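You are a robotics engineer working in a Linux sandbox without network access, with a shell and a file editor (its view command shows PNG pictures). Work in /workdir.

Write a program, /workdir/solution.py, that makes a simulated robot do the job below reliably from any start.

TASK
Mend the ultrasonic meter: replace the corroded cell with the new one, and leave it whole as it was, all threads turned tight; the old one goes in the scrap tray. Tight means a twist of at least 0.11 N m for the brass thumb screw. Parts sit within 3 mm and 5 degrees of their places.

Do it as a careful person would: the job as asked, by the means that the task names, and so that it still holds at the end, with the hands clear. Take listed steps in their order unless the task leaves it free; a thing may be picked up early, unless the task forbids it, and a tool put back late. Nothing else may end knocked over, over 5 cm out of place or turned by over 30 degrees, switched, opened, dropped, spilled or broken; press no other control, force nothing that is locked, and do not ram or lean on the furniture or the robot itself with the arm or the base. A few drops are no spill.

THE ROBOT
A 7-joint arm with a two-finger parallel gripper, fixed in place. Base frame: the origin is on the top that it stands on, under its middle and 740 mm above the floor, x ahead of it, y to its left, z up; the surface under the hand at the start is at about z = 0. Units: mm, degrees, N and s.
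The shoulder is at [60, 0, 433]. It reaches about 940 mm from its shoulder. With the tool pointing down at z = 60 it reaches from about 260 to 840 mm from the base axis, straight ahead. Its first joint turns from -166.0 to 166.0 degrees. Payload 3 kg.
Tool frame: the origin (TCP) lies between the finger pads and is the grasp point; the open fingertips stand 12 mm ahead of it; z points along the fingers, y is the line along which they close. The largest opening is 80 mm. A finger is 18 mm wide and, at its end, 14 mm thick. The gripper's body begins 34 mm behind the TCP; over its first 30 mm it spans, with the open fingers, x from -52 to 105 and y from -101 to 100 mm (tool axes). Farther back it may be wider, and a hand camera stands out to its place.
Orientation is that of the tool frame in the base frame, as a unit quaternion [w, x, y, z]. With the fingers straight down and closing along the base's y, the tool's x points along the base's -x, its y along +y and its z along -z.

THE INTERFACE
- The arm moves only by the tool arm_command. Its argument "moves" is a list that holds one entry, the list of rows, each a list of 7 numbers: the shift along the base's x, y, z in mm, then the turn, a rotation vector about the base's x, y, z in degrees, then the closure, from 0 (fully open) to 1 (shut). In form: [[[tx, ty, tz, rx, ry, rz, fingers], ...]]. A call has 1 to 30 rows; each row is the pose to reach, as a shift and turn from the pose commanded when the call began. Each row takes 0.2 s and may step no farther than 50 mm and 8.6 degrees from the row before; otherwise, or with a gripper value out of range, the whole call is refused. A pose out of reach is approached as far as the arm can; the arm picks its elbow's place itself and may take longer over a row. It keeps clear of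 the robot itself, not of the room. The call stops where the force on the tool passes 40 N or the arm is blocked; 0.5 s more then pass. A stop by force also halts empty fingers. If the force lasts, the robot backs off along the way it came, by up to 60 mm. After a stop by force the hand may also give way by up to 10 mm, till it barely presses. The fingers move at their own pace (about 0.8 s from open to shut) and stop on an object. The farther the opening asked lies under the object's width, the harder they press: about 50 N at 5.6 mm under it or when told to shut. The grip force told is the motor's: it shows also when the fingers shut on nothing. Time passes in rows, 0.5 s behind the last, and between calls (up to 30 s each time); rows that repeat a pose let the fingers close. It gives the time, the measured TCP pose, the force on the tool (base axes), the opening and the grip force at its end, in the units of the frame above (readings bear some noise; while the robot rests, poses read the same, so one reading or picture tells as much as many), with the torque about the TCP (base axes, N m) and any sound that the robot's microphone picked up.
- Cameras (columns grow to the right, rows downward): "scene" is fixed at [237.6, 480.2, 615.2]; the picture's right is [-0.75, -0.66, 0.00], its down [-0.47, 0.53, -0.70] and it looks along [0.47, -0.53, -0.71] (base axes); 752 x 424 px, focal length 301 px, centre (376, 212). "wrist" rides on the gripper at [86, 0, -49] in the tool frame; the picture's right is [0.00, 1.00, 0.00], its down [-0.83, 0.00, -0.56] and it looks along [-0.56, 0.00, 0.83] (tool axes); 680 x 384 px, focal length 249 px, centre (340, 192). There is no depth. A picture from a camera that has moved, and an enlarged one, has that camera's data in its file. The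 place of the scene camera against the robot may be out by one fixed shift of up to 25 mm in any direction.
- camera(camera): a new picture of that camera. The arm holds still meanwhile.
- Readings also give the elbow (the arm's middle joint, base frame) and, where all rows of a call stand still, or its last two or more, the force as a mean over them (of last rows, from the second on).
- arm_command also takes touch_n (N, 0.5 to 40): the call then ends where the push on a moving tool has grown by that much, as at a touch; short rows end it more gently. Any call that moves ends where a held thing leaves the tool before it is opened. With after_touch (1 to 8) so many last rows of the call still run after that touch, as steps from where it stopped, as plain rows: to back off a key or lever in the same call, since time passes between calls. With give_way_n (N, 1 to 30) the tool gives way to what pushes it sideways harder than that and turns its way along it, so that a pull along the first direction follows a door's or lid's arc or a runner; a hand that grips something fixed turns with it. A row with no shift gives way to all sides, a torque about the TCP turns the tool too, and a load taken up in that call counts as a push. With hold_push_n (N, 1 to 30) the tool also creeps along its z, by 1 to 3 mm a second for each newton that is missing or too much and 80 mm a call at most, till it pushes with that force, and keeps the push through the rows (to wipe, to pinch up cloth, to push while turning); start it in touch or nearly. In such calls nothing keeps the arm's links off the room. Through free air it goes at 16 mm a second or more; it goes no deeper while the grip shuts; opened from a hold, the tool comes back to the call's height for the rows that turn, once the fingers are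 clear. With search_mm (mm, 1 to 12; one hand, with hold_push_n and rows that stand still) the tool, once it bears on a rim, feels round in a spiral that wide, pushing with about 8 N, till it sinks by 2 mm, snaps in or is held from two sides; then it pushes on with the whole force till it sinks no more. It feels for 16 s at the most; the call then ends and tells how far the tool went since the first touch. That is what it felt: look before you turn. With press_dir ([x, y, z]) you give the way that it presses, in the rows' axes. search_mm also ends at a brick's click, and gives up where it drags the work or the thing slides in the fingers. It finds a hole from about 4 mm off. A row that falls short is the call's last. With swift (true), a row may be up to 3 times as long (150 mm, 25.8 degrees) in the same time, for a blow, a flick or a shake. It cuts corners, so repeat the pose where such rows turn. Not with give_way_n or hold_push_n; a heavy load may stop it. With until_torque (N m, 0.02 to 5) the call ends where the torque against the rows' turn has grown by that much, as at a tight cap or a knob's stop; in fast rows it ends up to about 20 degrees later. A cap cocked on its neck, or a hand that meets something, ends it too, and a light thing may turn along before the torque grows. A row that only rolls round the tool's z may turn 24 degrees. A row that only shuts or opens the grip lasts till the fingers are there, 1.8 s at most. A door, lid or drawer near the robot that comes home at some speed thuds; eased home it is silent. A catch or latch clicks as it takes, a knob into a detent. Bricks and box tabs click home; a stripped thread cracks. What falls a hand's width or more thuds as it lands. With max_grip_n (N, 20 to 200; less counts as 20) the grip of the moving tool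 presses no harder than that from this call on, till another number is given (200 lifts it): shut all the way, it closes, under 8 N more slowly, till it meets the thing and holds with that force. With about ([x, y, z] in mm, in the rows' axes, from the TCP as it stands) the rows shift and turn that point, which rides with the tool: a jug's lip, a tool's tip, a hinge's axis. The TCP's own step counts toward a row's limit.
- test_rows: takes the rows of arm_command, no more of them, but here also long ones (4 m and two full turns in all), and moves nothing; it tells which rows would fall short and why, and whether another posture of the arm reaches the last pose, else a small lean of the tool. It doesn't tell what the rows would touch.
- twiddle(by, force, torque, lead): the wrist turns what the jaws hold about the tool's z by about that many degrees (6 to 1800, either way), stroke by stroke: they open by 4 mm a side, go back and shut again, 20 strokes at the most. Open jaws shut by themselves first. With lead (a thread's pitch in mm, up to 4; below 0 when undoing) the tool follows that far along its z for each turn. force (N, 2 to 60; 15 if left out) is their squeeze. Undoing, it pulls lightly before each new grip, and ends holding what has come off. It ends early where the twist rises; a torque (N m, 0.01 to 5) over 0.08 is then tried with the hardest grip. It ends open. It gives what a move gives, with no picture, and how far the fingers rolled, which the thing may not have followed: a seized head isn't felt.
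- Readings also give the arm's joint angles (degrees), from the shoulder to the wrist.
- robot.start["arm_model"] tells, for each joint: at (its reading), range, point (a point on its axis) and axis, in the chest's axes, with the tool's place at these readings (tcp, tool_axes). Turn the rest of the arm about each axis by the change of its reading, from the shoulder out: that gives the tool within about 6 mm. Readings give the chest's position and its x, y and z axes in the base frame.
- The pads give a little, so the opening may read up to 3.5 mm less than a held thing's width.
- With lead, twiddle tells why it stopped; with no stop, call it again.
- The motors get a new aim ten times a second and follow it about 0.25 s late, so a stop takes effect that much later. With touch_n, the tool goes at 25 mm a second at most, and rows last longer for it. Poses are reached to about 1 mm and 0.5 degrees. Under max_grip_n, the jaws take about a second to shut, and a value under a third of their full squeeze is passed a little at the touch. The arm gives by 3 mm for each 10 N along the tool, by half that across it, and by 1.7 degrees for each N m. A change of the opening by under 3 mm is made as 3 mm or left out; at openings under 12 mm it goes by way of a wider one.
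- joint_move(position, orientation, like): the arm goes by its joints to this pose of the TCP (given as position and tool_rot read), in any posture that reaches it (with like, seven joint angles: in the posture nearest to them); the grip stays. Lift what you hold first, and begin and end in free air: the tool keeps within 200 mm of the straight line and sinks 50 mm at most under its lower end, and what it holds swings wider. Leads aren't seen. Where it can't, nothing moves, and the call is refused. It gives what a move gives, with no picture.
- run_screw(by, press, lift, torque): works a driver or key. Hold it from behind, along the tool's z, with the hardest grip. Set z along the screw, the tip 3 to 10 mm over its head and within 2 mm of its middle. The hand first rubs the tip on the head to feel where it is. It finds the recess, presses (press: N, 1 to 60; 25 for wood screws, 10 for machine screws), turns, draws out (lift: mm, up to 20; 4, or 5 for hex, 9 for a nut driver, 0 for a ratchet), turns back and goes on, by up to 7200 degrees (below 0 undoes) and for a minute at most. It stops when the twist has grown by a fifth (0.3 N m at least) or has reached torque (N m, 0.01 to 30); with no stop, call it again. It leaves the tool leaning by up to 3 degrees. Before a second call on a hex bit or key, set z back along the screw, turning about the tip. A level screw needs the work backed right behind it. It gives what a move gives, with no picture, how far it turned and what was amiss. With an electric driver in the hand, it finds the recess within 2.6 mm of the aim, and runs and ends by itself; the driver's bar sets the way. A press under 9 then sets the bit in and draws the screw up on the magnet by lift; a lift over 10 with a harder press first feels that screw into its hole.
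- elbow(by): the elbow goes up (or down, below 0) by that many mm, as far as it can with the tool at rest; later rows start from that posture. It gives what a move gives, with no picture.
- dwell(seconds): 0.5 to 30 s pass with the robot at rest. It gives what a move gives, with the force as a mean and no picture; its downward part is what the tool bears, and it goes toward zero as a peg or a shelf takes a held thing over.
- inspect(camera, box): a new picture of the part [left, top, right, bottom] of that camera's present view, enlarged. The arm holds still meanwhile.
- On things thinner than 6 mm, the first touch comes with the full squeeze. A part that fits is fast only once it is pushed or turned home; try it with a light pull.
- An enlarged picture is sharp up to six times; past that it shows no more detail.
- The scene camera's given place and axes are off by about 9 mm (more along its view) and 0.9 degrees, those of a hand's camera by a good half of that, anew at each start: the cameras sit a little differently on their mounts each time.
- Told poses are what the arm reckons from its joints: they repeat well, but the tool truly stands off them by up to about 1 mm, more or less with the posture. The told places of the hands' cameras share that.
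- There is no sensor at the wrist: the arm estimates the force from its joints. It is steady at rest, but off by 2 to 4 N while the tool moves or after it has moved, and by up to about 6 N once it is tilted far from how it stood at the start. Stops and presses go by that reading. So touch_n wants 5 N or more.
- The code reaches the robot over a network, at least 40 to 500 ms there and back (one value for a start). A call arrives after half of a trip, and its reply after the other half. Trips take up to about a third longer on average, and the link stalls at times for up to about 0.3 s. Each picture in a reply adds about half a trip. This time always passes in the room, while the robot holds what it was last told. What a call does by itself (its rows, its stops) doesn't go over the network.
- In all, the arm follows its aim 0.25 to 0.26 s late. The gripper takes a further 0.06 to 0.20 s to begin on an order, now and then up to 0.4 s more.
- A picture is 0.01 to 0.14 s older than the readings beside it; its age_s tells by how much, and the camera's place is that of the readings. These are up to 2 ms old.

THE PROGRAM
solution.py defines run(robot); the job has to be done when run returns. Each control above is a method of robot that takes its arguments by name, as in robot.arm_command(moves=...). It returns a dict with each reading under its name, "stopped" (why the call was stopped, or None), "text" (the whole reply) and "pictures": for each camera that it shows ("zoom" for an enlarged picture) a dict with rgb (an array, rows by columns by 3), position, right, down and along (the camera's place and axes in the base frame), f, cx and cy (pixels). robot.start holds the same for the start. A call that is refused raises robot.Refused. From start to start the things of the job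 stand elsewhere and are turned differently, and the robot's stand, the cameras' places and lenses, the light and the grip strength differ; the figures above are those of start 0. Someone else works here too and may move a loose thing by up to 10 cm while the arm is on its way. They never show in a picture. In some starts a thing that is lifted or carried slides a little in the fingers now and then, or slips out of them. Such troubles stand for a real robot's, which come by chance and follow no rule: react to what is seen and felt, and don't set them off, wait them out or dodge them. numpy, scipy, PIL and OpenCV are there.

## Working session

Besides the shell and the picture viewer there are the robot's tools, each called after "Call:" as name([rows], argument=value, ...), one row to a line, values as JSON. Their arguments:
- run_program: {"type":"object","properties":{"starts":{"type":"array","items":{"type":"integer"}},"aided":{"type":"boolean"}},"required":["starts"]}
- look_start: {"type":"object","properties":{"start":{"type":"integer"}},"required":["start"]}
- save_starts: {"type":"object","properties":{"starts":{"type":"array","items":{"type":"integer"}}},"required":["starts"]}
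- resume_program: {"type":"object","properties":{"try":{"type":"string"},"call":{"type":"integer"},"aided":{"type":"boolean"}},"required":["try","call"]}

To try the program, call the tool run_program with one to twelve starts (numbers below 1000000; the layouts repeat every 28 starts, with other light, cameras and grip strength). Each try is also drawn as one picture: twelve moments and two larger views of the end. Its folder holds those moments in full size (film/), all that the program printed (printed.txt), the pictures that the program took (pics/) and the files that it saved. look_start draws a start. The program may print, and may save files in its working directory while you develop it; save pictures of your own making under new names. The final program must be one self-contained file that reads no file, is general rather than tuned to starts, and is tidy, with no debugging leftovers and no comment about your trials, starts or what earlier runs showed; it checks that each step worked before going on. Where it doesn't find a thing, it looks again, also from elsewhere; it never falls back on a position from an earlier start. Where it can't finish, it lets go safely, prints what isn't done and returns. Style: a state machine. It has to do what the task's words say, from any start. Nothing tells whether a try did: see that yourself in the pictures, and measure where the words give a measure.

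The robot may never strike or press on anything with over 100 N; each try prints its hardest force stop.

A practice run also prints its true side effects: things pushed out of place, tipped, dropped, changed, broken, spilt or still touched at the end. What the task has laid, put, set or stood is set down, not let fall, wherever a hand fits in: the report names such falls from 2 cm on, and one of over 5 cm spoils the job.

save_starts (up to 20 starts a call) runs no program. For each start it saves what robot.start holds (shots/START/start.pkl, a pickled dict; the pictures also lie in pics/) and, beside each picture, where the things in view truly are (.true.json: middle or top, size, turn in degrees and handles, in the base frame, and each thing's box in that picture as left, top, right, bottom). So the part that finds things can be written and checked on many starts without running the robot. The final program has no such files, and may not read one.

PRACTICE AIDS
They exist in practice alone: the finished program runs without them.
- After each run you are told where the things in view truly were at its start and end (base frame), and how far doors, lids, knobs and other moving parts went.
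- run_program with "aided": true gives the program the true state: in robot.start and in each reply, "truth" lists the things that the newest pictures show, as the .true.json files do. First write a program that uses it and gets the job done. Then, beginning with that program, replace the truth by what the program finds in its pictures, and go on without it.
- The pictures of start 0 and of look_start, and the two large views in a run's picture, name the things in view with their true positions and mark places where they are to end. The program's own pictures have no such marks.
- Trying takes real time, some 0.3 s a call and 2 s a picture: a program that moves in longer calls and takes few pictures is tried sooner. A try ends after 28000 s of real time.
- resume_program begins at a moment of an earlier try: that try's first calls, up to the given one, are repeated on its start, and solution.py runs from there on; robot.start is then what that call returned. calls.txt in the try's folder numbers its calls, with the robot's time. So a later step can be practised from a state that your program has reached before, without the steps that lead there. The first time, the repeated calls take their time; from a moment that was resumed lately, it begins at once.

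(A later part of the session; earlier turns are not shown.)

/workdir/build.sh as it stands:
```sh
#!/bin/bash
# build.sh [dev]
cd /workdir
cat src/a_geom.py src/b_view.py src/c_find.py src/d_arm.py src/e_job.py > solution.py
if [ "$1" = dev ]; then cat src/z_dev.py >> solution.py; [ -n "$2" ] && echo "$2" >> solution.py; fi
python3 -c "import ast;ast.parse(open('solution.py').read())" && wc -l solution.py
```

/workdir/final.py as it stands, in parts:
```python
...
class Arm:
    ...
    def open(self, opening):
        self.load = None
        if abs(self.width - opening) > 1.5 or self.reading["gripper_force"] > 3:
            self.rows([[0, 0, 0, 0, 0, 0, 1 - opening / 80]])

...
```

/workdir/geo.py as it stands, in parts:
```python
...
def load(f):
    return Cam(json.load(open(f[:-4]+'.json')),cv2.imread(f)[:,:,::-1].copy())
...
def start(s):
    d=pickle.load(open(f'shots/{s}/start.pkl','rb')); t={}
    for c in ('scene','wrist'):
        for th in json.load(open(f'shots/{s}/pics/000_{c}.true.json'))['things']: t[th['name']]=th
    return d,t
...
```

```bash
cd /workdir; grep -n "twiddle\|leave_screw" runs/079_start4004/log.txt | cut -c1-330; cat x_probe_full.py; ./build.sh dev "_EXPOSE=200"
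```

```text
11: 128.0 leave_screw (1, 'loose')   TRUE umb screw [584.0, 192.0, 97.0] y-180.0 t0 | umb screw [496.0, 192.0, 101.0] y4.0 t0
14: 209.2 leave_screw (-1, 'loose')   TRUE umb screw [584.0, 192.0, 101.0] y11.0 t0 | umb screw [496.0, 192.0, 101.0] y4.0 t0
64: 438.0 leave_screw (1, 'started')   TRUE umb screw [584.0, 192.0, 101.0] y11.0 t0 | umb screw [496.0, 192.0, 100.0] y-105.0 t0
68: 465.4 leave_screw (-1, 'started')   TRUE umb screw [584.0, 192.0, 100.0] y-97.0 t0 | umb screw [496.0, 192.0, 100.0] y-105.0 t0
70:     #227 twiddle t548.5 p[584.0, 191.8, 119.3] F[0.0, 1.1, 0.0] w28.1 g0.1 J7 -28 the twist at the wrist rose to the torque asked for 
71: 548.5 twiddle ['fingers rolled: 64.0\nstrokes: 4\nstopped: the twist at the wrist rose to the torque asked for']   TRUE umb screw [584.0, 192.0, 97.0] y-9.0 t0 | umb screw [496.0, 192.0, 100.0] y-105.0 t0
72: 555.7 leave_screw (-1, 'tight')   TRUE umb screw [584.0, 192.0, 97.0] y-32.0 t0 | umb screw [496.0, 192.0, 100.0] y-105.0 t0
74:     #250 twiddle t670.4 p[496.3, 191.9, 121.2] F[0.7, 1.9, -0.4] w27.8 g0.1 J7 -8 the twist at the wrist rose to the torque asked for 
75: 670.4 twiddle ['fingers rolled: 463.0\nstrokes: 7\nstopped: the twist at the wrist rose to the torque asked for']   TRUE umb screw [584.0, 192.0, 97.0] y-32.0 t0 | umb screw [496.0, 192.0, 97.0] y-32.0 t0
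76: 677.5 leave_screw (1, 'tight')   TRUE umb screw [584.0, 192.0, 97.0] y-32.0 t0 | umb screw [496.0, 192.0, 97.0] y-41.0 t0
"""Change the cell of the ultrasonic meter.

A state machine: find the meter, calibrate the hand camera on its display, undo the thumb screws,
lift the cover off with the screws hanging in it, put the old cell in the scrap tray, press the new
one in with its red end at the red post, put the cover back and tighten the screws.
After a mishap the hand backs off, looks again and takes the job up where it stands.

Units are mm, degrees and N. Poses are 4x4 matrices. The meter's frame lies on the table under the
middle of the cover, with x toward the red post and y toward the display.
"""
import itertools
from collections import Counter
from contextlib import suppress
from dataclasses import dataclass
from functools import cache

import cv2
import numpy as np
from scipy import ndimage
from scipy.optimize import least_squares
from scipy.spatial.transform import Rotation

# ---------------------------------------------------------------- sizes of the parts

DECK_Z = 78.0
SCREW_X = 44.0
HEAD_RADIUS = 9.0
THREAD_PITCH, THREAD_ANGLE = 0.7, 2200.0
COVER_LENGTH, COVER_WIDTH, COVER_HEIGHT = 111.0, 45.0, 28.0
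CELL_RADIUS, CELL_RIM_RADIUS = 9.0, 8.8
CELL_BACK, CELL_BAND, CELL_FRONT = -24.35, 16.1, 23.55
CELL_LENGTH, CELL_SEAT_Z, CELL_ON_CLIPS_Z = 50.0, 91.0, 97.5
SLEEVE_HUES, SLEEVE_XS, BAND_XS = {"old cell": "brown", "new cell": "green"}, range(-20, 13, 4), (18, 20, 22)
LCD = (-3.5, 45.5, 35.4, 58.9)
LCD_Z = 84.3
TRAY_LENGTH, TRAY_WIDTH, TRAY_HEIGHT, TRAY_FLOOR = 140.0, 100.0, 30.0, 4.0
LEAFLET_WIDTH, LEAFLET_HEIGHT, LEAFLET_LEAN, LEAFLET_DEPTH = 420.0, 265.0, 125.0, 195.0

# Boxes are (x0, x1, y0, y1, z0, z1).
METER_BODY = (-57, 57, -24, 68, 0, LCD_Z)
METER_PLATE = (-104, 104, -28, 76, 0, 11)
METER_PARTS = [(-57, 57, -24, 68, 0, DECK_Z), (-57, 57, 28, 68, DECK_Z, LCD_Z),  # case, display
               (-65, 65, -1, 51, 0, 58), (-79, 79, 10, 40, 20, 52), METER_PLATE]  # clamp, pipe
CELL_HOLDER = [(-31, -25.5, -16, 16, DECK_Z, 100), (25.5, 31, -16, 16, DECK_Z, 100),  # posts
               (-23, -17, -13, 13, DECK_Z, 96), (17, 23, -13, 13, DECK_Z, 96)]  # clips
SCREW_STAND = [(168, 250, 98, 126, 0, 43), (155, 265, 98, 126, 0, 8)]
PEG_STRIP = [(150, 342, -14, 17, 0, 4)] + [(x - 3, x + 3, y - 1.5, y + 1.5, 0, 13)
                                           for x in (180, 220, 270, 310) for y in (-9.5, 12.5)]
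COVER_BOX = (-COVER_LENGTH / 2, COVER_LENGTH / 2, -COVER_WIDTH / 2, COVER_WIDTH / 2, 0, COVER_HEIGHT)
HEAD_BOXES = [(x - 11, x + 11, -11, 11, COVER_HEIGHT, COVER_HEIGHT + 21) for x in (-SCREW_X, SCREW_X)]
CELL_BOX = (-26, 26, -9, 9, -9, 9)
TRAY_PARTS = [(-72, -61, -52, 52, 0, 32), (61, 72, -52, 52, 0, 32), (-72, 72, -52, -41, 0, 32),
              (-72, 72, 41, 52, 0, 32), (-72, 72, -52, 52, 0, TRAY_FLOOR)]
SHAPES = {"cover": [COVER_BOX] + HEAD_BOXES, "old cell": [CELL_BOX], "new cell": [CELL_BOX], "scrap tray": TRAY_PARTS}

# The robot: its slab and mast in the base frame, its hand in the tool frame.
SHOULDER, SHOULDER_Z = np.array([60.0, 0.0]), 433.0
WRIST_BEHIND, WRIST_INWARD, WRIST_REACH = 207.0, 88.0, 695.0
WRIST_ANGLES = (-223.0, 130.0)
ROBOT_STAND = [(-230, 145, -115, 220, 0, 102), (-200, -130, 145, 215, 0, 900)]
TABLE = (-2000, 2000, -2000, 2000, -100, 0)
FINGERTIP = 12.0
HAND_BOXES = [(-24, 24, -101, 101, -105, -34), (-53, -24, -17, 17, -88, -45),
              (70, 106, -16, 16, -88, -42), (24, 70, -7, 7, -100, -65), (-45, 45, -90, 85, -160, -105)]
WRIST_BOXES = [(-120, 46, -48, 56, -52, 82), (-136, -40, -48, 130, -36, 82)]


def finger_boxes(opening, narrowest=None):
    """The two fingers; with narrowest, all the room that they pass through while they close that far."""
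    inner, outer = (opening if narrowest is None else narrowest) / 2, opening / 2
    return [(-9, 9, *sorted((side * inner, side * (outer + thickness))), top, tip)
            for side in (-1, 1) for thickness, top, tip in ((14, -8, FINGERTIP), (19, -16, -8), (25, -34, -16))]


# ---------------------------------------------------------------- poses

DOWN = np.diag([1.0, -1.0, -1.0, 1.0])  # frame @ DOWN is the tool pointing down, its camera on the frame's +x side


def wrap(angle):
    return (angle + 180.0) % 360.0 - 180.0


def unit(vector):
    return vector / np.linalg.norm(vector, axis=-1, keepdims=True)


def heading(vector):
    return float(np.degrees(np.arctan2(vector[1], vector[0])))


def motion(x=0.0, y=0.0, z=0.0, rx=0.0, ry=0.0, rz=0.0):
    """The pose of a shift and a rotation vector."""
    pose = np.eye(4)
    pose[:3, :3] = cv2.Rodrigues(np.radians([rx, ry, rz]).astype(float))[0]
    pose[:3, 3] = x, y, z
    return pose


def level(x, y, z, yaw):
    return motion(x, y, z, rz=yaw)


def raised(pose, height, up=(0, 0, 1)):
    return motion(*np.multiply(height, up)) @ pose


def inverse(pose):
    return np.linalg.inv(pose)


def apply(pose, points):
    return np.asarray(points, float) @ pose[:3, :3].T + pose[:3, 3]


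def place(pose):
    return pose[:3, 3]


def yaw_of(pose):
    return heading(pose[:3, 0])


def tilt_of(pose):
    return float(np.degrees(np.arccos(np.clip(abs(pose[2, 2]), 0, 1))))


def rotation_between(start, end):
    return Rotation.from_matrix(end[:3, :3] @ start[:3, :3].T).as_rotvec(degrees=True)


def stepped(pose, step):
    """A pose after a shift and a turn about its own origin, both in the base's axes."""
    after = motion(0, 0, 0, *step[3:6]) @ pose
    after[:3, 3] = place(pose) + step[:3]
    return after


def step_between(start, end):
    return np.concatenate([place(end) - place(start), rotation_between(start, end)])


def distance(a, b):
    return float(np.linalg.norm(place(a) - place(b)))


def grown(box, margin):
    return tuple(np.array(box) + margin * np.array([-1, 1, -1, 1, -1, 1]))


def pack(solids):
    """Turn (pose, box) pairs into arrays of middles, axes and half sizes."""
    poses, boxes = np.array([pose for pose, _ in solids]), np.array([box for _, box in solids], float)
    middles = (poses[:, :3, :3] @ (boxes[:, ::2] + boxes[:, 1::2])[..., None] / 2)[..., 0] + poses[:, :3, 3]
    return middles, poses[:, :3, :3].transpose(0, 2, 1), (boxes[:, 1::2] - boxes[:, ::2]) / 2


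def gap(first, second):
    """The least gap between two packs of boxes, by separating axes; below 0 where they overlap."""
    (middle_a, axes_a, half_a), (middle_b, axes_b, half_b) = first, second
    pairs = len(middle_a), len(middle_b)
    crossed = np.cross(axes_a[:, None, :, None], axes_b[None, :, None]).reshape(*pairs, 9, 3)
    ways = np.concatenate([np.broadcast_to(axes_a[:, None], (*pairs, 3, 3)),
                           np.broadcast_to(axes_b[None], (*pairs, 3, 3)), unit(crossed + 1e-9)], 2)
    apart = np.abs(ways @ (middle_b[None] - middle_a[:, None])[..., None])[..., 0]
    apart -= np.abs(ways @ (axes_a * half_a[..., None]).transpose(0, 2, 1)[:, None]).sum(-1)
    apart -= np.abs(ways @ (axes_b * half_b[..., None]).transpose(0, 2, 1)[None]).sum(-1)
    return float(apart.max(-1).min())


def hidden_by(box, eye, points):
    """Which points the box hides from the eye; all are given in the box's frame."""
< truncated lines 231-746 >
... view.sees(place(guess)):
            pose, share = fit_outline([view], cell_outline, guess, (4, 4, 1, .01, 2, 8), (3, 1.5, 1))
            likeness = cell_likeness(view, name, pose)
            if share > 0.55 and likeness:
                fits.append((share + likeness, pose))
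    return max(fits, key=lambda fit: fit[0], default=(0, None))[1]


def fit_held_cell(view, guess):
    """The pose of the cell in the fingers, or None."""
    starts = grid((0, -4, 4, -8, 8), (0, -4, 4, -8), (0, -7, 7))
    return fit_near(view, cell_outline, guess, starts, (10, 0.7, 5, .01, 12, 0.7), (2.5, 1, 0.6), 0.65)


def cover_outline(view, pose):
    """The edges of the cover that face the camera and aren't hidden by the screws' heads."""
    eye = apply(inverse(pose), place(view.pose))
    limits = np.reshape(COVER_BOX, (3, 2))
    faces = np.stack([eye < limits[:, 0] - 3, eye > limits[:, 1] + 3], 1)
    points, tangents = [], []
    for axis, a, b in ((0, 1, 2), (1, 0, 2), (2, 0, 1)):
        for i, j in itertools.product((0, 1), repeat=2):
            if faces[a, i] or faces[b, j]:
                edge = np.zeros(((16, 12, 6)[axis], 3))
                edge[:, axis] = np.linspace(limits[axis, 0] + 3, limits[axis, 1] - 3, len(edge))
                edge[:, a], edge[:, b] = limits[a, i], limits[b, j]
                points.append(edge)
                tangents.append(np.tile(np.eye(3)[axis], (len(edge), 1)))
    points, tangents = np.vstack(points), np.vstack(tangents)
    seen = view.sees(apply(pose, points), [(pose, box) for box in HEAD_BOXES])
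    return points[seen], tangents[seen]


def fit_cover(view, guess, slack):
    """The pose of the cover near a guess, or None."""
    starts = grid((0, -7, 7), (0, -6, 6), (0, -9, 9))
    return fit_near(view, cover_outline, guess, starts, slack, (5, 2.5, 1, 0.6), 0.55)


def cover_evenness(view, pose):
    """The share of the cover's top and sides, as they would show at that pose, that has its face's shade."""
    eye, along, even = apply(inverse(pose), place(view.pose)), np.linspace(-50, 50, 15), []
    faces = [grid(along, range(-18, 19, 6), [COVER_HEIGHT])] if eye[2] > COVER_HEIGHT + 5 else []
    faces += [grid(along, [y], range(5, 24, 6)) for y in COVER_BOX[2:4] if eye[1] / y > 1.7]
    for face in faces:
        points = apply(pose, face)
        shades = view.sample(view.grey, view.project(points))[view.sees(points, [(pose, box) for box in HEAD_BOXES])]
        if len(shades) > 4:
            even += list(np.abs(shades - np.median(shades)) < 0.15 * np.median(shades))
    return np.mean(even) if even else 0.0


def find_cover(view, last):
    """The pose of the cover, found by its two screw heads and turned about as it last was, or None."""
    head_z = COVER_HEIGHT + 11
    rests = [(0, head_z, (6, 6, 0.2, 0.2, 0.2, 5))]  # roll, the heads' height over the ground, slack
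    rests += [(roll, COVER_WIDTH / 2, (6, 0.5, 6, 1, 5, 0.5)) for roll in (-90, 90)]
    eye, fits = place(view.pose), []
    spots = [view.on_plane((pixels.min(0) + pixels.max(0)) / 2, 0)
             for pixels in blobs(view.hue_map("brass") > 0.075, 12, close=3)[:8]]
    for a, b in itertools.combinations([spot for spot in spots if spot is not None], 2):
        middle = eye + ((a + b) / 2 - eye) * 2 * SCREW_X / max(np.linalg.norm(a - b), 1.0)
        if not 5 < middle[2] < 165:
            continue
        yaw, pixel = yaw_of(last) + wrap(2 * (heading(b - a) - yaw_of(last))) / 2, view.project(middle)
        resting = [(view.on_plane(pixel, z + height), roll, slack, 0.05)
                   for roll, height, slack in rests for z in (0, DECK_Z, LCD_Z) if abs(middle[2] - height - z) < 20]
        tipped = [(middle, roll, (6, 6, 6, 6, 5, 5), 0) for roll in (0, -18, 18, -55, 55)]
        for point, roll, slack, favour in resting + tipped:
            guess = level(*point, yaw) @ motion(rx=roll) @ motion(z=-head_z)
            pose, share = fit_outline([view], cover_outline, guess, slack, (6, 3, 1.5, 1))
            heads = apply(pose, (0, 0, head_z))
            if (np.linalg.norm(view.project(heads) - pixel) < 7 * view.scale(heads) and abs(heads - middle)[2] < 20
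                    and cover_evenness(view, pose) > 0.75):
                fits.append((pose, share + favour))
    pose, share = max(fits, key=lambda fit: fit[1], default=(None, 0))
    return pose if share > 0.55 else None


# ---------------------------------------------------------------- the arm

class Blocked(Exception):
    """The arm met something, or found no way."""


class Stuck(Blocked):
    """The arm can't go on in its present posture."""


class Dropped(Exception):
    """The held thing has left the fingers; the arguments are its name and the pose from which it fell."""


class Unfinished(Exception):
    """The job can't be carried on."""


def azimuth(pose):
    return heading(place(pose)[:2] - SHOULDER)


def wrist_angle(tool):
    """About where the arm's last joint stands at that tool pose."""
    return wrap(azimuth(tool) - yaw_of(tool) + 225.0) - 45.0


def tool_at(point, wrist):
    """The tool pointing down at a point, with the last joint at about that angle."""
    return level(*point, heading(np.asarray(point)[:2] - SHOULDER) + 180.0 - wrist) @ DOWN


def tool_for(model, joints):
    """The tool's pose at those joint angles, by the robot's model of its arm."""
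    chain, tool = motion(z=SHOULDER_Z), motion(*model["tcp"])
    for point, axis, turn in zip(model["point"], model["axis"], np.subtract(joints, model["at"])):
        chain = chain @ motion(*point, *np.multiply(axis, turn)) @ inverse(motion(*point))
    tool[:3, :3] = np.transpose(model["tool_axes"])
    return chain @ tool


def wrist_frame(tool):
    """A frame on the tool's axis at the height of the wrist, with x away from the shoulder and z up the tool."""
    up, outward = -tool[:3, 2], np.append(place(tool)[:2] - SHOULDER, 0.0)
    left = unit(np.cross(up, outward))
    frame = np.eye(4)
    frame[:3] = np.stack([np.cross(left, up), left, up, place(tool) + WRIST_BEHIND * up], 1)
    return frame


def reachable(tool):
    wrist = apply(wrist_frame(tool), (-WRIST_INWARD, 0, 0))
    return (np.linalg.norm(wrist - (*SHOULDER, SHOULDER_Z)) < WRIST_REACH
            and np.linalg.norm(place(tool)[:2] - SHOULDER) > 250
            and WRIST_ANGLES[0] <= wrist_angle(tool) <= WRIST_ANGLES[1])


def wrist_strain(tool):
    """A cost for turning the last joint far from the middle of its range."""
    off = abs(wrist_angle(tool) + 50)
    return off / 100 + max(off - 140, 0) / 4


def wrist_solids(tool):
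    frame = wrist_frame(tool)
    return [(frame, box) for box in WRIST_BOXES]


def hand_solids(tool, opening, narrowest=None):
    return [(tool, box) for box in HAND_BOXES + finger_boxes(opening, narrowest)] + wrist_solids(tool)


def straight_way(start, end, step, turn=8.0):
    """Poses from start (left out) to end; the hand rolls the way round that its last joint allows."""
    roll = wrap(azimuth(end) - azimuth(start)) - (wrist_angle(end) - wrist_angle(start))
    if abs(wrap(yaw_of(end) - yaw_of(start))) < 20:
        roll = wrap(roll)
    lean = rotation_between(start, motion(rz=-roll) @ end)
    count = max(1, int(np.ceil(max(distance(start, end) / step, np.hypot(roll, np.linalg.norm(lean)) / turn))))
    shift_and_lean, spin = np.append(place(end) - place(start), lean), np.array([0, 0, 0, 0, 0, roll])
    return [stepped(stepped(start, share * shift_and_lean), share * spin) for share in np.arange(1, count + 1) / count]


@dataclass
class Load:
    """What the hand holds: its name, its width between the pads, and its pose in the tool frame."""
    name: str
    width: float
    pose: np.ndarray


class Arm:
    """The robot's controls in terms of tool poses, with the newest readings."""

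    def __init__(self, robot):
        self.robot = robot
        self.reading = robot.start
        self.aim = self.pose  # the commanded pose, from which rows count
        self.closure = 0.0
        self.load = None
        self.lens = robot.start["pictures"]["wrist"]
        self.mount = inverse(self.pose) @ told_pose(self.lens)
        self.mount_error = np.zeros(6)
        self.cast = None

    @property
    def pose(self):
        w, x, y, z = self.reading["tool_rot"]
        pose = np.eye(4)
        pose[:3, :3], pose[:3, 3] = Rotation.from_quat([x, y, z, w]).as_matrix(), self.reading["position"]
        return pose

    @property
    def width(self):
        return self.reading["grip_width"]

    @property
    def force(self):
        return np.array(self.reading["wrist_force"], float)

    @property
    def behind_mast(self):
        return self.reading["elbow"][0] < -130 and self.reading["elbow"][1] < 120

    @property
    def held(self):
        """The pose of the held thing."""
        return self.pose @ self.load.pose

    def bringing(self, pose):
        """The tool pose that brings the held thing to a pose."""
        return pose @ inverse(self.load.pose)

    def holds(self, width):
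        return self.reading["gripper_force"] > 3 and -4.5 < self.width - width < 4.5

    def solids(self, tool, opening=None):
        solids = hand_solids(tool, self.width if opening is None else opening)
        return solids + [(tool @ self.load.pose, SHAPES[self.load.name][0])] if self.load else solids

    def rows(self, rows, **options):
        """Run rows; gives why they were stopped, or None."""
        self.reading = self.robot.arm_command(moves=[[[float(value) for value in row] for row in rows]], **options)
        self.closure, aim = rows[-1][6], stepped(self.aim, rows[-1][:6])
        short = np.any(np.abs(step_between(aim, self.pose)) > 10)
        if self.reading["stopped"] or short:
            self.aim = self.pose
        elif distance(aim, self.pose) < 1.5 and np.any(rows[-1][:6]):
            self.aim = stepped(aim, 0.25 * step_between(aim, self.pose))
        else:
            self.aim = aim
        if self.load and not self.holds(self.load.width):
            dropped, self.load = Dropped(self.load.name, self.held), None
            raise dropped
        if short and not self.reading["stopped"]:
            raise Stuck("the arm fell short")
        return self.reading["stopped"]

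    def follow(self, poses, **options):
        """Go through closely spaced poses; gives why the arm stopped short, or None."""
        while poses:
            rows = []
            while poses and len(rows) < 29 and np.linalg.norm(rotation_between(self.aim, poses[0])) < 165:
                rows.append([*step_between(self.aim, poses[0]), self.closure])
                poses = poses[1:]
            stopped = self.rows(rows + rows[-1:], **options)
            if stopped:
                return stopped
        return None

    def move(self, *corners, step=40.0):
        """Go through free air by way of the corners."""
        starts = (self.aim,) + corners[:-1]
        stopped = self.follow([pose for a, b in zip(starts, corners) for pose in straight_way(a, b, step)])
        if stopped and distance(self.pose, corners[-1]) > 3:
            raise Blocked(stopped)
        if distance(self.pose, self.aim) > 1.5:  # in free air the tool stands where it is commanded
            self.aim = self.pose

    def swing(self, goal, joints):
        """Go by the joints to a pose high in the air, in the posture nearest to those angles."""
        x, y, z, w = Rotation.from_matrix(goal[:3, :3]).as_quat().tolist()
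        self.reading = self.robot.joint_move(position=place(goal).tolist(), orientation=[w, x, y, z],
                                             like=[float(angle) for angle in joints])
        self.aim = self.pose

    def pass_mast(self):
        """Bring an arm that lies behind the robot's mast to the front: stretch it, stand it up, fold it down."""
        first = np.array(self.reading["joint angles"])
        stretched = np.where(np.arange(7) == 3, 12, first)
        standing = np.where(np.arange(7) == 1, 0, stretched)
        postures = np.array([first, stretched, standing, (80, 0, 0, 12, 0, 55, 0), (80, 0, 0, 125, 0, 55, 0)])
        for start, end in zip(postures, postures[1:]):
            for joints in np.linspace(start, end, 5)[1:]:
                self.swing(tool_for(self.robot.start["arm_model"], joints), joints)

    def feel(self, goal, force, step=4.0):
        """Go slowly toward a pose until the push has grown by that force; gives the mm that are left."""
        self.follow(straight_way(self.aim, goal, step), touch_n=force)
        return distance(self.pose, goal)

    def open(self, opening):
        self.load = None
        if abs(self.width - opening) > 1.5 or self.reading["gripper_force"] > 3:
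            self.rows([[0, 0, 0, 0, 0, 0, 1 - opening / 80]])

    def shut(self, force):
        self.rows([[0, 0, 0, 0, 0, 0, 1.0]], max_grip_n=force)

    def twiddle(self, **arguments):
        """Let the wrist turn a screw; gives the reply's words."""
        self.reading = self.robot.twiddle(**arguments)
        self.closure, self.aim = 1 - self.width / 80, self.pose
        return self.reading["text"]

    def _view(self, picture):
        fingers = [(self.pose, grown(box, 1.0)) for box in finger_boxes(self.width)]
        return View(picture, self.mount_error, self.cast, fingers)

    def look(self):
        """A picture of the bench; what the hand holds counts as being in the way."""
        view = self._view(self.robot.camera(camera="wrist")["pictures"]["wrist"])
        if self.load:
            view.blockers.append((self.held, grown(SHAPES[self.load.name][0], 3)))
        return view

    def look_at(self, points):
        """An enlarged picture that takes in those points."""
        whole = View(self.lens)
        pixels = whole.project(points, self.pose @ self.mount @ motion(*self.mount_error))
        low, high = np.clip(pixels.min(0), 0, whole.size), np.clip(pixels.max(0), 0, whole.size)
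        size = whole.size * np.clip(((high - low) / whole.size).max(), 0.2, 1.0)
        corner = np.clip((low + high - size) / 2, 0, whole.size - size)
        box = [int(value) for value in (*corner, *(corner + size))]
        return self._view(self.robot.inspect(camera="wrist", box=box)["pictures"]["zoom"])

def run(robot):
    def screws():
        d=robot.camera(camera='wrist'); return d,[t for t in d['truth'] if 'screw' in t['name']]
    d,ts=screws()
    robot.start['pictures']=d['pictures']
    arm=Arm(robot); arm.closure=1-arm.width/80
    print([(t['centre'],t['yaw']) for t in ts])
    for t in ts:
        x,y,_=t['centre']; goal=tool_at((x,y,DECK_Z+COVER_HEIGHT+14.3),-100)
        arm.open(30); arm.move(raised(goal,40)); arm.feel(goal,9)
        for tq in (0.11,0.13,0.15):
            w=arm.twiddle(by=360,force=15,torque=tq,lead=0.7)
            print('  ',tq,w.split('chest axes')[1].split('\n',1)[1:],[(s['centre'],s['yaw']) for s in screws()[1]])
        arm.open(30); arm.move(raised(goal,60))
1842 solution.py
```

Call:
run_program(starts=[4000,4002,4003,4005,4006,4008,4009,4011,4012,4013,4014,4015], aided=true)

```text
start 4000: the program ran to its end; ended at 602 s after 235 calls; force stops 0; side effects: none; picture: runs/080_start4000/film.png
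truly, at the start (base frame, mm): white battery cover middle [246.0, 518.0, 92.0], turned -135.0 degrees; new cell middle [317.0, 670.0, 9.0], turned 46.0 degrees; brass thumb screw middle [277.0, 549.0, 97.0], turned -135.0 degrees; brass thumb screw middle [215.0, 486.0, 97.0], turned -135.0 degrees; scrap tray top [495.0, 594.0, 4.0], turned 45.0 degrees
truly, at the end (base frame, mm): white battery cover middle [246.0, 518.0, 92.0], turned -135.0 degrees; brass thumb screw middle [277.0, 549.0, 97.0], turned 15.0 degrees; brass thumb screw middle [215.0, 486.0, 97.0], turned 14.0 degrees; corroded cell middle [493.0, 594.0, 13.0], turned -134.0 degrees; scrap tray top [495.0, 594.0, 4.0], turned 45.0 degrees; leaflet middle [375.0, 227.0, 133.0], turned -138.0 degrees; scrap tray middle [495.0, 594.0, 15.0], turned -135.0 degrees
[gain 1.42] L {#1 the arm was blocked (arm near the robot's body); the commanded pose is now the measured one} !Blocked(stopped in row 1: the arm was blocked (arm near the robot's ) BACK {#2 the arm was blocked (arm near the robot's body); the commanded pose is now the measured one} L S [elbow 25>25] [elbow 62>37] u u fC pC pull bin ct fc ins cc fC sC s s t t W | lean -74..60 mast 242

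start 4002: the program ran to its end; ended at 606 s after 233 calls; force stops 0; side effects: none; picture: runs/080_start4002/film.png
truly, at the start (base frame, mm): white battery cover middle [588.0, -175.0, 92.0], turned 135.0 degrees; new cell middle [419.0, 32.0, 11.0], turned -103.0 degrees; brass thumb screw middle [620.0, -206.0, 97.0], turned 135.0 degrees; brass thumb screw middle [557.0, -144.0, 97.0], turned 135.0 degrees; scrap tray top [665.0, -424.0, 4.0], turned -45.0 degrees; leaflet middle [311.0, -308.0, 133.0], turned 138.0 degrees
truly, at the end (base frame, mm): white battery cover middle [588.0, -175.0, 92.0], turned 135.0 degrees; brass thumb screw middle [620.0, -206.0, 97.0], turned -75.0 degrees; brass thumb screw middle [557.0, -144.0, 97.0], turned -75.0 degrees; corroded cell middle [665.0, -421.0, 13.0], turned 136.0 degrees; scrap tray top [665.0, -424.0, 4.0], turned -45.0 degrees; leaflet middle [311.0, -308.0, 133.0], turned 138.0 degrees; scrap tray middle [665.0, -424.0, 15.0], turned 135.0 degrees
[gain 1.44] L S u u fC pC pull bin ct fc ins cc fC sC s s t t W | lean -54..168 mast 389

start 4003: the program ran to its end; ended at 593 s after 230 calls; force stops 0; side effects: none; picture: runs/080_start4003/film.png
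truly, at the start (base frame, mm): white battery cover middle [540.0, 242.0, 92.0], turned 180.0 degrees; new cell middle [386.0, 216.0, 12.0], turned 95.0 degrees; brass thumb screw middle [584.0, 242.0, 97.0], turned -180.0 degrees; brass thumb screw middle [496.0, 242.0, 97.0], turned -180.0 degrees; scrap tray top [770.0, 120.0, 4.0], turned 0.0 degrees; leaflet middle [590.0, -79.0, 133.0], turned -174.0 degrees
truly, at the end (base frame, mm): white battery cover middle [540.0, 242.0, 92.0], turned 180.0 degrees; brass thumb screw middle [584.0, 242.0, 97.0], turned -31.0 degrees; brass thumb screw middle [496.0, 242.0, 97.0], turned -33.0 degrees; corroded cell middle [765.0, 111.0, 13.0], turned 151.0 degrees; scrap tray top [770.0, 120.0, 4.0], turned 0.0 degrees; leaflet middle [590.0, -79.0, 133.0], turned -174.0 degrees; scrap tray middle [770.0, 120.0, 15.0], turned -180.0 degrees
[gain 1.45] L S u u fC pC pull bin ct fc ins cc fC sC s s t t W | lean -127..90 mast 330

start 4005: the program ran to its end; ended at 628 s after 232 calls; force stops 0; side effects: none; picture: runs/080_start4005/film.png
truly, at the start (base frame, mm): white battery cover middle [540.0, 292.0, 92.0], turned 180.0 degrees; new cell middle [358.0, 452.0, 9.0], turned 149.0 degrees; brass thumb screw middle [584.0, 292.0, 97.0], turned -180.0 degrees; brass thumb screw middle [496.0, 292.0, 97.0], turned -180.0 degrees; scrap tray top [770.0, 170.0, 4.0], turned 0.0 degrees
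truly, at the end (base frame, mm): white battery cover middle [540.0, 292.0, 92.0], turned 180.0 degrees; brass thumb screw middle [584.0, 292.0, 97.0], turned -31.0 degrees; brass thumb screw middle [496.0, 292.0, 97.0], turned -37.0 degrees; corroded cell middle [768.0, 155.0, 13.0], turned -180.0 degrees; scrap tray top [770.0, 170.0, 4.0], turned 0.0 degrees; scrap tray middle [770.0, 170.0, 15.0], turned 180.0 degrees; leaflet middle [514.0, -52.0, 133.0], turned -176.0 degrees
[gain 1.45] L S [elbow 45>45] [elbow 87>68] u u fC pC pull bin ct fc ins cc fC sC s s t t W | lean -65..103 mast 309

start 4006: the program ran to its end; ended at 589 s after 231 calls; force stops 0; side effects: none; picture: runs/080_start4006/film.png
truly, at the start (base frame, mm): white battery cover middle [540.0, 292.0, 92.0], turned 180.0 degrees; new cell middle [341.0, 415.0, 9.0], turned -106.0 degrees; brass thumb screw middle [584.0, 292.0, 97.0], turned -180.0 degrees; brass thumb screw middle [496.0, 292.0, 97.0], turned -180.0 degrees; scrap tray top [770.0, 170.0, 4.0], turned 0.0 degrees
truly, at the end (base frame, mm): white battery cover middle [540.0, 292.0, 92.0], turned -180.0 degrees; brass thumb screw middle [584.0, 292.0, 97.0], turned -25.0 degrees; brass thumb screw middle [496.0, 292.0, 97.0], turned -31.0 degrees; corroded cell middle [768.0, 171.0, 13.0], turned 180.0 degrees; scrap tray top [770.0, 170.0, 4.0], turned 0.0 degrees; leaflet middle [508.0, -28.0, 133.0], turned -172.0 degrees; scrap tray middle [770.0, 170.0, 15.0], turned -180.0 degrees
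[gain 1.45] L S [elbow 39>39] [elbow 79>60] u u fC pC pull bin ct fc ins cc fC sC s s t t W | lean -59..91 mast 312

start 4008: the program ran to its end; ended at 626 s after 232 calls; force stops 0; side effects: none; picture: runs/080_start4008/film.png
truly, at the start (base frame, mm): white battery cover middle [458.0, 235.0, 92.0], turned -135.0 degrees; new cell middle [250.0, 278.0, 9.0], turned 114.0 degrees; brass thumb screw middle [489.0, 266.0, 97.0], turned -135.0 degrees; brass thumb screw middle [427.0, 204.0, 97.0], turned -135.0 degrees; scrap tray top [707.0, 311.0, 4.0], turned 45.0 degrees
truly, at the end (base frame, mm): white battery cover middle [458.0, 234.0, 92.0], turned -135.0 degrees; brass thumb screw middle [489.0, 266.0, 97.0], turned 16.0 degrees; brass thumb screw middle [427.0, 204.0, 97.0], turned 12.0 degrees; corroded cell middle [703.0, 312.0, 13.0], turned -134.0 degrees; scrap tray top [707.0, 311.0, 4.0], turned 45.0 degrees; scrap tray middle [707.0, 311.0, 15.0], turned -135.0 degrees; leaflet middle [703.0, 11.0, 133.0], turned -139.0 degrees
[gain 1.45] L S [elbow 90>71] [elbow 75>47] [elbow 90>67] u u fC pC pull bin ct fc ins cc fC sC s s t t W | lean -50..158 mast 286

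start 4009: the program ran to its end; ended at 528 s after 232 calls; force stops 0; side effects: none; picture: runs/080_start4009/film.png
truly, at the start (base frame, mm): white battery cover middle [440.0, 292.0, 92.0], turned 180.0 degrees; new cell middle [250.0, 325.0, 11.0], turned -118.0 degrees; brass thumb screw middle [484.0, 292.0, 97.0], turned -180.0 degrees; brass thumb screw middle [396.0, 292.0, 97.0], turned -180.0 degrees; scrap tray top [670.0, 170.0, 4.0], turned 0.0 degrees
truly, at the end (base frame, mm): white battery cover middle [441.0, 292.0, 92.0], turned -180.0 degrees; brass thumb screw middle [484.0, 292.0, 97.0], turned -24.0 degrees; brass thumb screw middle [396.0, 292.0, 97.0], turned -32.0 degrees; corroded cell middle [671.0, 171.0, 13.0], turned 180.0 degrees; scrap tray top [670.0, 170.0, 4.0], turned 0.0 degrees; scrap tray middle [670.0, 170.0, 15.0], turned 180.0 degrees; leaflet middle [507.0, -43.0, 133.0], turned -177.0 degrees
[gain 1.28] L S [elbow 35>35] [elbow 81>56] u u fC pC pull bin ct fc ins cc fC sC s s t t W | lean -51..97 mast 281

start 4011: the program ran to its end; ended at 653 s after 282 calls; force stops 0; side effects: none; picture: runs/080_start4011/film.png
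truly, at the start (base frame, mm): white battery cover middle [105.0, 588.0, 92.0], turned -135.0 degrees; new cell middle [111.0, 456.0, 9.0], turned -146.0 degrees; brass thumb screw middle [136.0, 619.0, 97.0], turned -135.0 degrees; brass thumb screw middle [74.0, 557.0, 97.0], turned -135.0 degrees; scrap tray top [354.0, 664.0, 4.0], turned 45.0 degrees; leaflet middle [232.0, 378.0, 133.0], turned -131.0 degrees
truly, at the end (base frame, mm): white battery cover middle [106.0, 589.0, 92.0], turned -135.0 degrees; brass thumb screw middle [136.0, 619.0, 97.0], turned 17.0 degrees; brass thumb screw middle [74.0, 557.0, 97.0], turned 13.0 degrees; corroded cell middle [346.0, 669.0, 13.0], turned -135.0 degrees; scrap tray top [354.0, 664.0, 4.0], turned 45.0 degrees; leaflet middle [232.0, 378.0, 133.0], turned -131.0 degrees; scrap tray middle [354.0, 664.0, 15.0], turned -135.0 degrees
[gain 1.45] L S [elbow -62>-29] u u fC pC pull bin ct fc !Blocked(the fingers find no room at the new cell) BACK fC pC fc ins lay_cell_down fc fc ins cc fC sC slid11 s s t t W | lean -161..39 mast 204

start 4012: the program ran to its end; ended at 530 s after 229 calls; force stops 0; side effects: none; picture: runs/080_start4012/film.png
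truly, at the start (base frame, mm): white battery cover middle [518.0, -104.0, 92.0], turned 135.0 degrees; new cell middle [369.0, -46.0, 9.0], turned -173.0 degrees; brass thumb screw middle [549.0, -136.0, 97.0], turned 135.0 degrees; brass thumb screw middle [487.0, -73.0, 97.0], turned 135.0 degrees; scrap tray top [594.0, -353.0, 4.0], turned -45.0 degrees; leaflet middle [330.0, -374.0, 133.0], turned 127.0 degrees
truly, at the end (base frame, mm): white battery cover middle [518.0, -104.0, 92.0], turned 135.0 degrees; brass thumb screw middle [549.0, -136.0, 97.0], turned -75.0 degrees; brass thumb screw middle [487.0, -73.0, 97.0], turned -79.0 degrees; corroded cell middle [599.0, -350.0, 13.0], turned 135.0 degrees; scrap tray top [594.0, -353.0, 4.0], turned -45.0 degrees; leaflet middle [330.0, -374.0, 133.0], turned 127.0 degrees; scrap tray middle [594.0, -353.0, 15.0], turned 135.0 degrees
[gain 1.45] L S u u fC pC pull bin ct fc ins cc fC sC s s t t W | lean -66..110 mast 369

start 4013: the program ran to its end; ended at 542 s after 231 calls; force stops 0; side effects: none; picture: runs/080_start4013/film.png
truly, at the start (base frame, mm): white battery cover middle [490.0, 292.0, 92.0], turned 180.0 degrees; new cell middle [310.0, 410.0, 9.0], turned -10.0 degrees; brass thumb screw middle [534.0, 292.0, 97.0], turned -180.0 degrees; brass thumb screw middle [446.0, 292.0, 97.0], turned -180.0 degrees; scrap tray top [720.0, 170.0, 4.0], turned 0.0 degrees
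truly, at the end (base frame, mm): white battery cover middle [491.0, 293.0, 92.0], turned -180.0 degrees; brass thumb screw middle [534.0, 292.0, 97.0], turned -28.0 degrees; brass thumb screw middle [446.0, 292.0, 97.0], turned -29.0 degrees; corroded cell middle [720.0, 172.0, 13.0], turned -180.0 degrees; scrap tray top [720.0, 170.0, 4.0], turned 0.0 degrees; scrap tray middle [720.0, 170.0, 15.0], turned -180.0 degrees; leaflet middle [448.0, -46.0, 133.0], turned -177.0 degrees
[gain 1.44] L S [elbow 61>25] u u fC pC pull bin ct fc ins cc fC sC s s t t W | lean -48..101 mast 292

start 4014: the program ran to its end; ended at 629 s after 231 calls; force stops 0; side effects: none; picture: runs/080_start4014/film.png
truly, at the start (base frame, mm): white battery cover middle [490.0, 342.0, 92.0], turned 180.0 degrees; new cell middle [331.0, 400.0, 9.0], turned -146.0 degrees; brass thumb screw middle [534.0, 342.0, 97.0], turned -180.0 degrees; brass thumb screw middle [446.0, 342.0, 97.0], turned -180.0 degrees; scrap tray top [720.0, 220.0, 4.0], turned 0.0 degrees
truly, at the end (base frame, mm): white battery cover middle [490.0, 342.0, 92.0], turned -180.0 degrees; brass thumb screw middle [534.0, 342.0, 97.0], turned -32.0 degrees; brass thumb screw middle [446.0, 342.0, 97.0], turned -26.0 degrees; corroded cell middle [719.0, 218.0, 13.0], turned -179.0 degrees; scrap tray top [720.0, 220.0, 4.0], turned 0.0 degrees; scrap tray middle [720.0, 220.0, 15.0], turned -180.0 degrees; leaflet middle [616.0, 12.0, 133.0], turned 177.0 degrees
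[gain 1.37] L S [elbow 38>38] [elbow 85>62] u u fC pC pull bin ct fc ins cc fC sC s s t t W | lean -43..120 mast 299

start 4015: the program ran to its end; ended at 533 s after 228 calls; force stops 0; side effects: none; picture: runs/080_start4015/film.png
truly, at the start (base frame, mm): white battery cover middle [158.0, 490.0, 92.0], turned -90.0 degrees; new cell middle [184.0, 333.0, 12.0], turned -27.0 degrees; brass thumb screw middle [158.0, 534.0, 97.0], turned -90.0 degrees; brass thumb screw middle [158.0, 446.0, 97.0], turned -90.0 degrees; scrap tray top [280.0, 720.0, 4.0], turned 90.0 degrees
truly, at the end (base frame, mm): white battery cover middle [158.0, 491.0, 92.0], turned -90.0 degrees; brass thumb screw middle [158.0, 534.0, 97.0], turned 63.0 degrees; brass thumb screw middle [158.0, 446.0, 97.0], turned 60.0 degrees; corroded cell middle [272.0, 716.0, 13.0], turned -89.0 degrees; scrap tray top [280.0, 720.0, 4.0], turned 90.0 degrees; leaflet middle [475.0, 431.0, 133.0], turned -81.0 degrees; scrap tray middle [280.0, 720.0, 15.0], turned -90.0 degrees
[gain 1.45] L S u u fC pC pull bin ct fc ins cc fC sC s s t t W | lean -82..65 mast 208
```

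```bash
cd /workdir && head -12 runs/080_start4000/log.txt | cut -c1-260; grep -l "near the robot" runs/*/log.txt runs/*/printed.txt | head -20; python3 - <<'EOF'
import pickle,glob
for d in sorted(glob.glob('shots/*'),key=lambda d:int(d[6:])):
    s=pickle.load(open(d+'/start.pkl','rb'))
    if s['elbow'][0]<-20 or d.endswith('4000'): print(d,s['position'],s['joint angles'],s['elbow'])
EOF
```

```text
   0.0 == locate_meter (call 0)
     #1 arm_command t0.9 p[-69.8, 392.9, 315.5] F[-0.1, 0.0, -0.1] w80.0 g0.1 J7 98 stopped in row 1: the arm was blocked (arm near the robot's body); the 
       !! Blocked ("stopped in row 1: the arm was blocked (arm near the robot's body); the commanded pose is now the measured one",) at ['locate_meter:1244', 'move:951']
   0.9 == back_off (call 1)
     #2 arm_command t2.0 p[-69.8, 392.9, 315.5] F[-0.1, 1.0, 1.2] w80.0 g0.1 J7 98 stopped in row 2: the arm was blocked (arm near the robot's body); the 
   2.0 == locate_meter (call 2)
  10.0 == survey (call 7)
  21.5 find_leaflet (314.7 298.2 0.0 y-138.0 p0.0 r0.0)   TRUE leaflet [375.0, 227.0, 133.0] y-138.0 t0
  43.0 calibrate 5 [-5.42, 2.21, 7.88, 0.09, 0.27, 0.23] (245.6 517.3 0.0 y-135.0 p-0.0 r0.0)   TRUE ery cover [246.0, 518.0, 92.0] y-135.0 t0
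  43.0 find_leaflet (310.9 299.0 0.0 y-138.0 p0.0 r0.0)   TRUE leaflet [375.0, 227.0, 133.0] y-138.0 t0
  43.0 find_tray (490.9 591.6 0.0 y43.8 p0.0 r-0.0)   TRUE crap tray [495.0, 594.0, 15.0] y-135.0 t0
  43.0 find_cell (315.9 669.9 10.6 y45.6 p-1.5 r-0.1)   TRUE new cell [317.0, 670.0, 9.0] y46.0 t0
runs/080_start4000/log.txt
runs/080_start4000/printed.txt
shots/34 [-254.6, 498.3, 391.3] [13.3, -48.7, 92.0, 109.0, 50.6, 76.1, 89.9] [-190.8, 24.9, 639.8]
shots/426 [-278.6, 486.2, 310.8] [11.5, -48.5, 102.6, 112.8, 53.2, 66.0, 91.5] [-200.0, 29.1, 629.1]
shots/4000 [-69.8, 392.9, 315.5] [71.6, -15.5, 37.9, 151.3, 14.2, 41.9, 97.9] [5.0, -4.9, 755.2]
shots/4010 [-262.3, 495.4, 295.5] [9.2, -49.3, 104.0, 113.6, 54.5, 64.5, 89.1] [-202.0, 39.0, 624.0]
```

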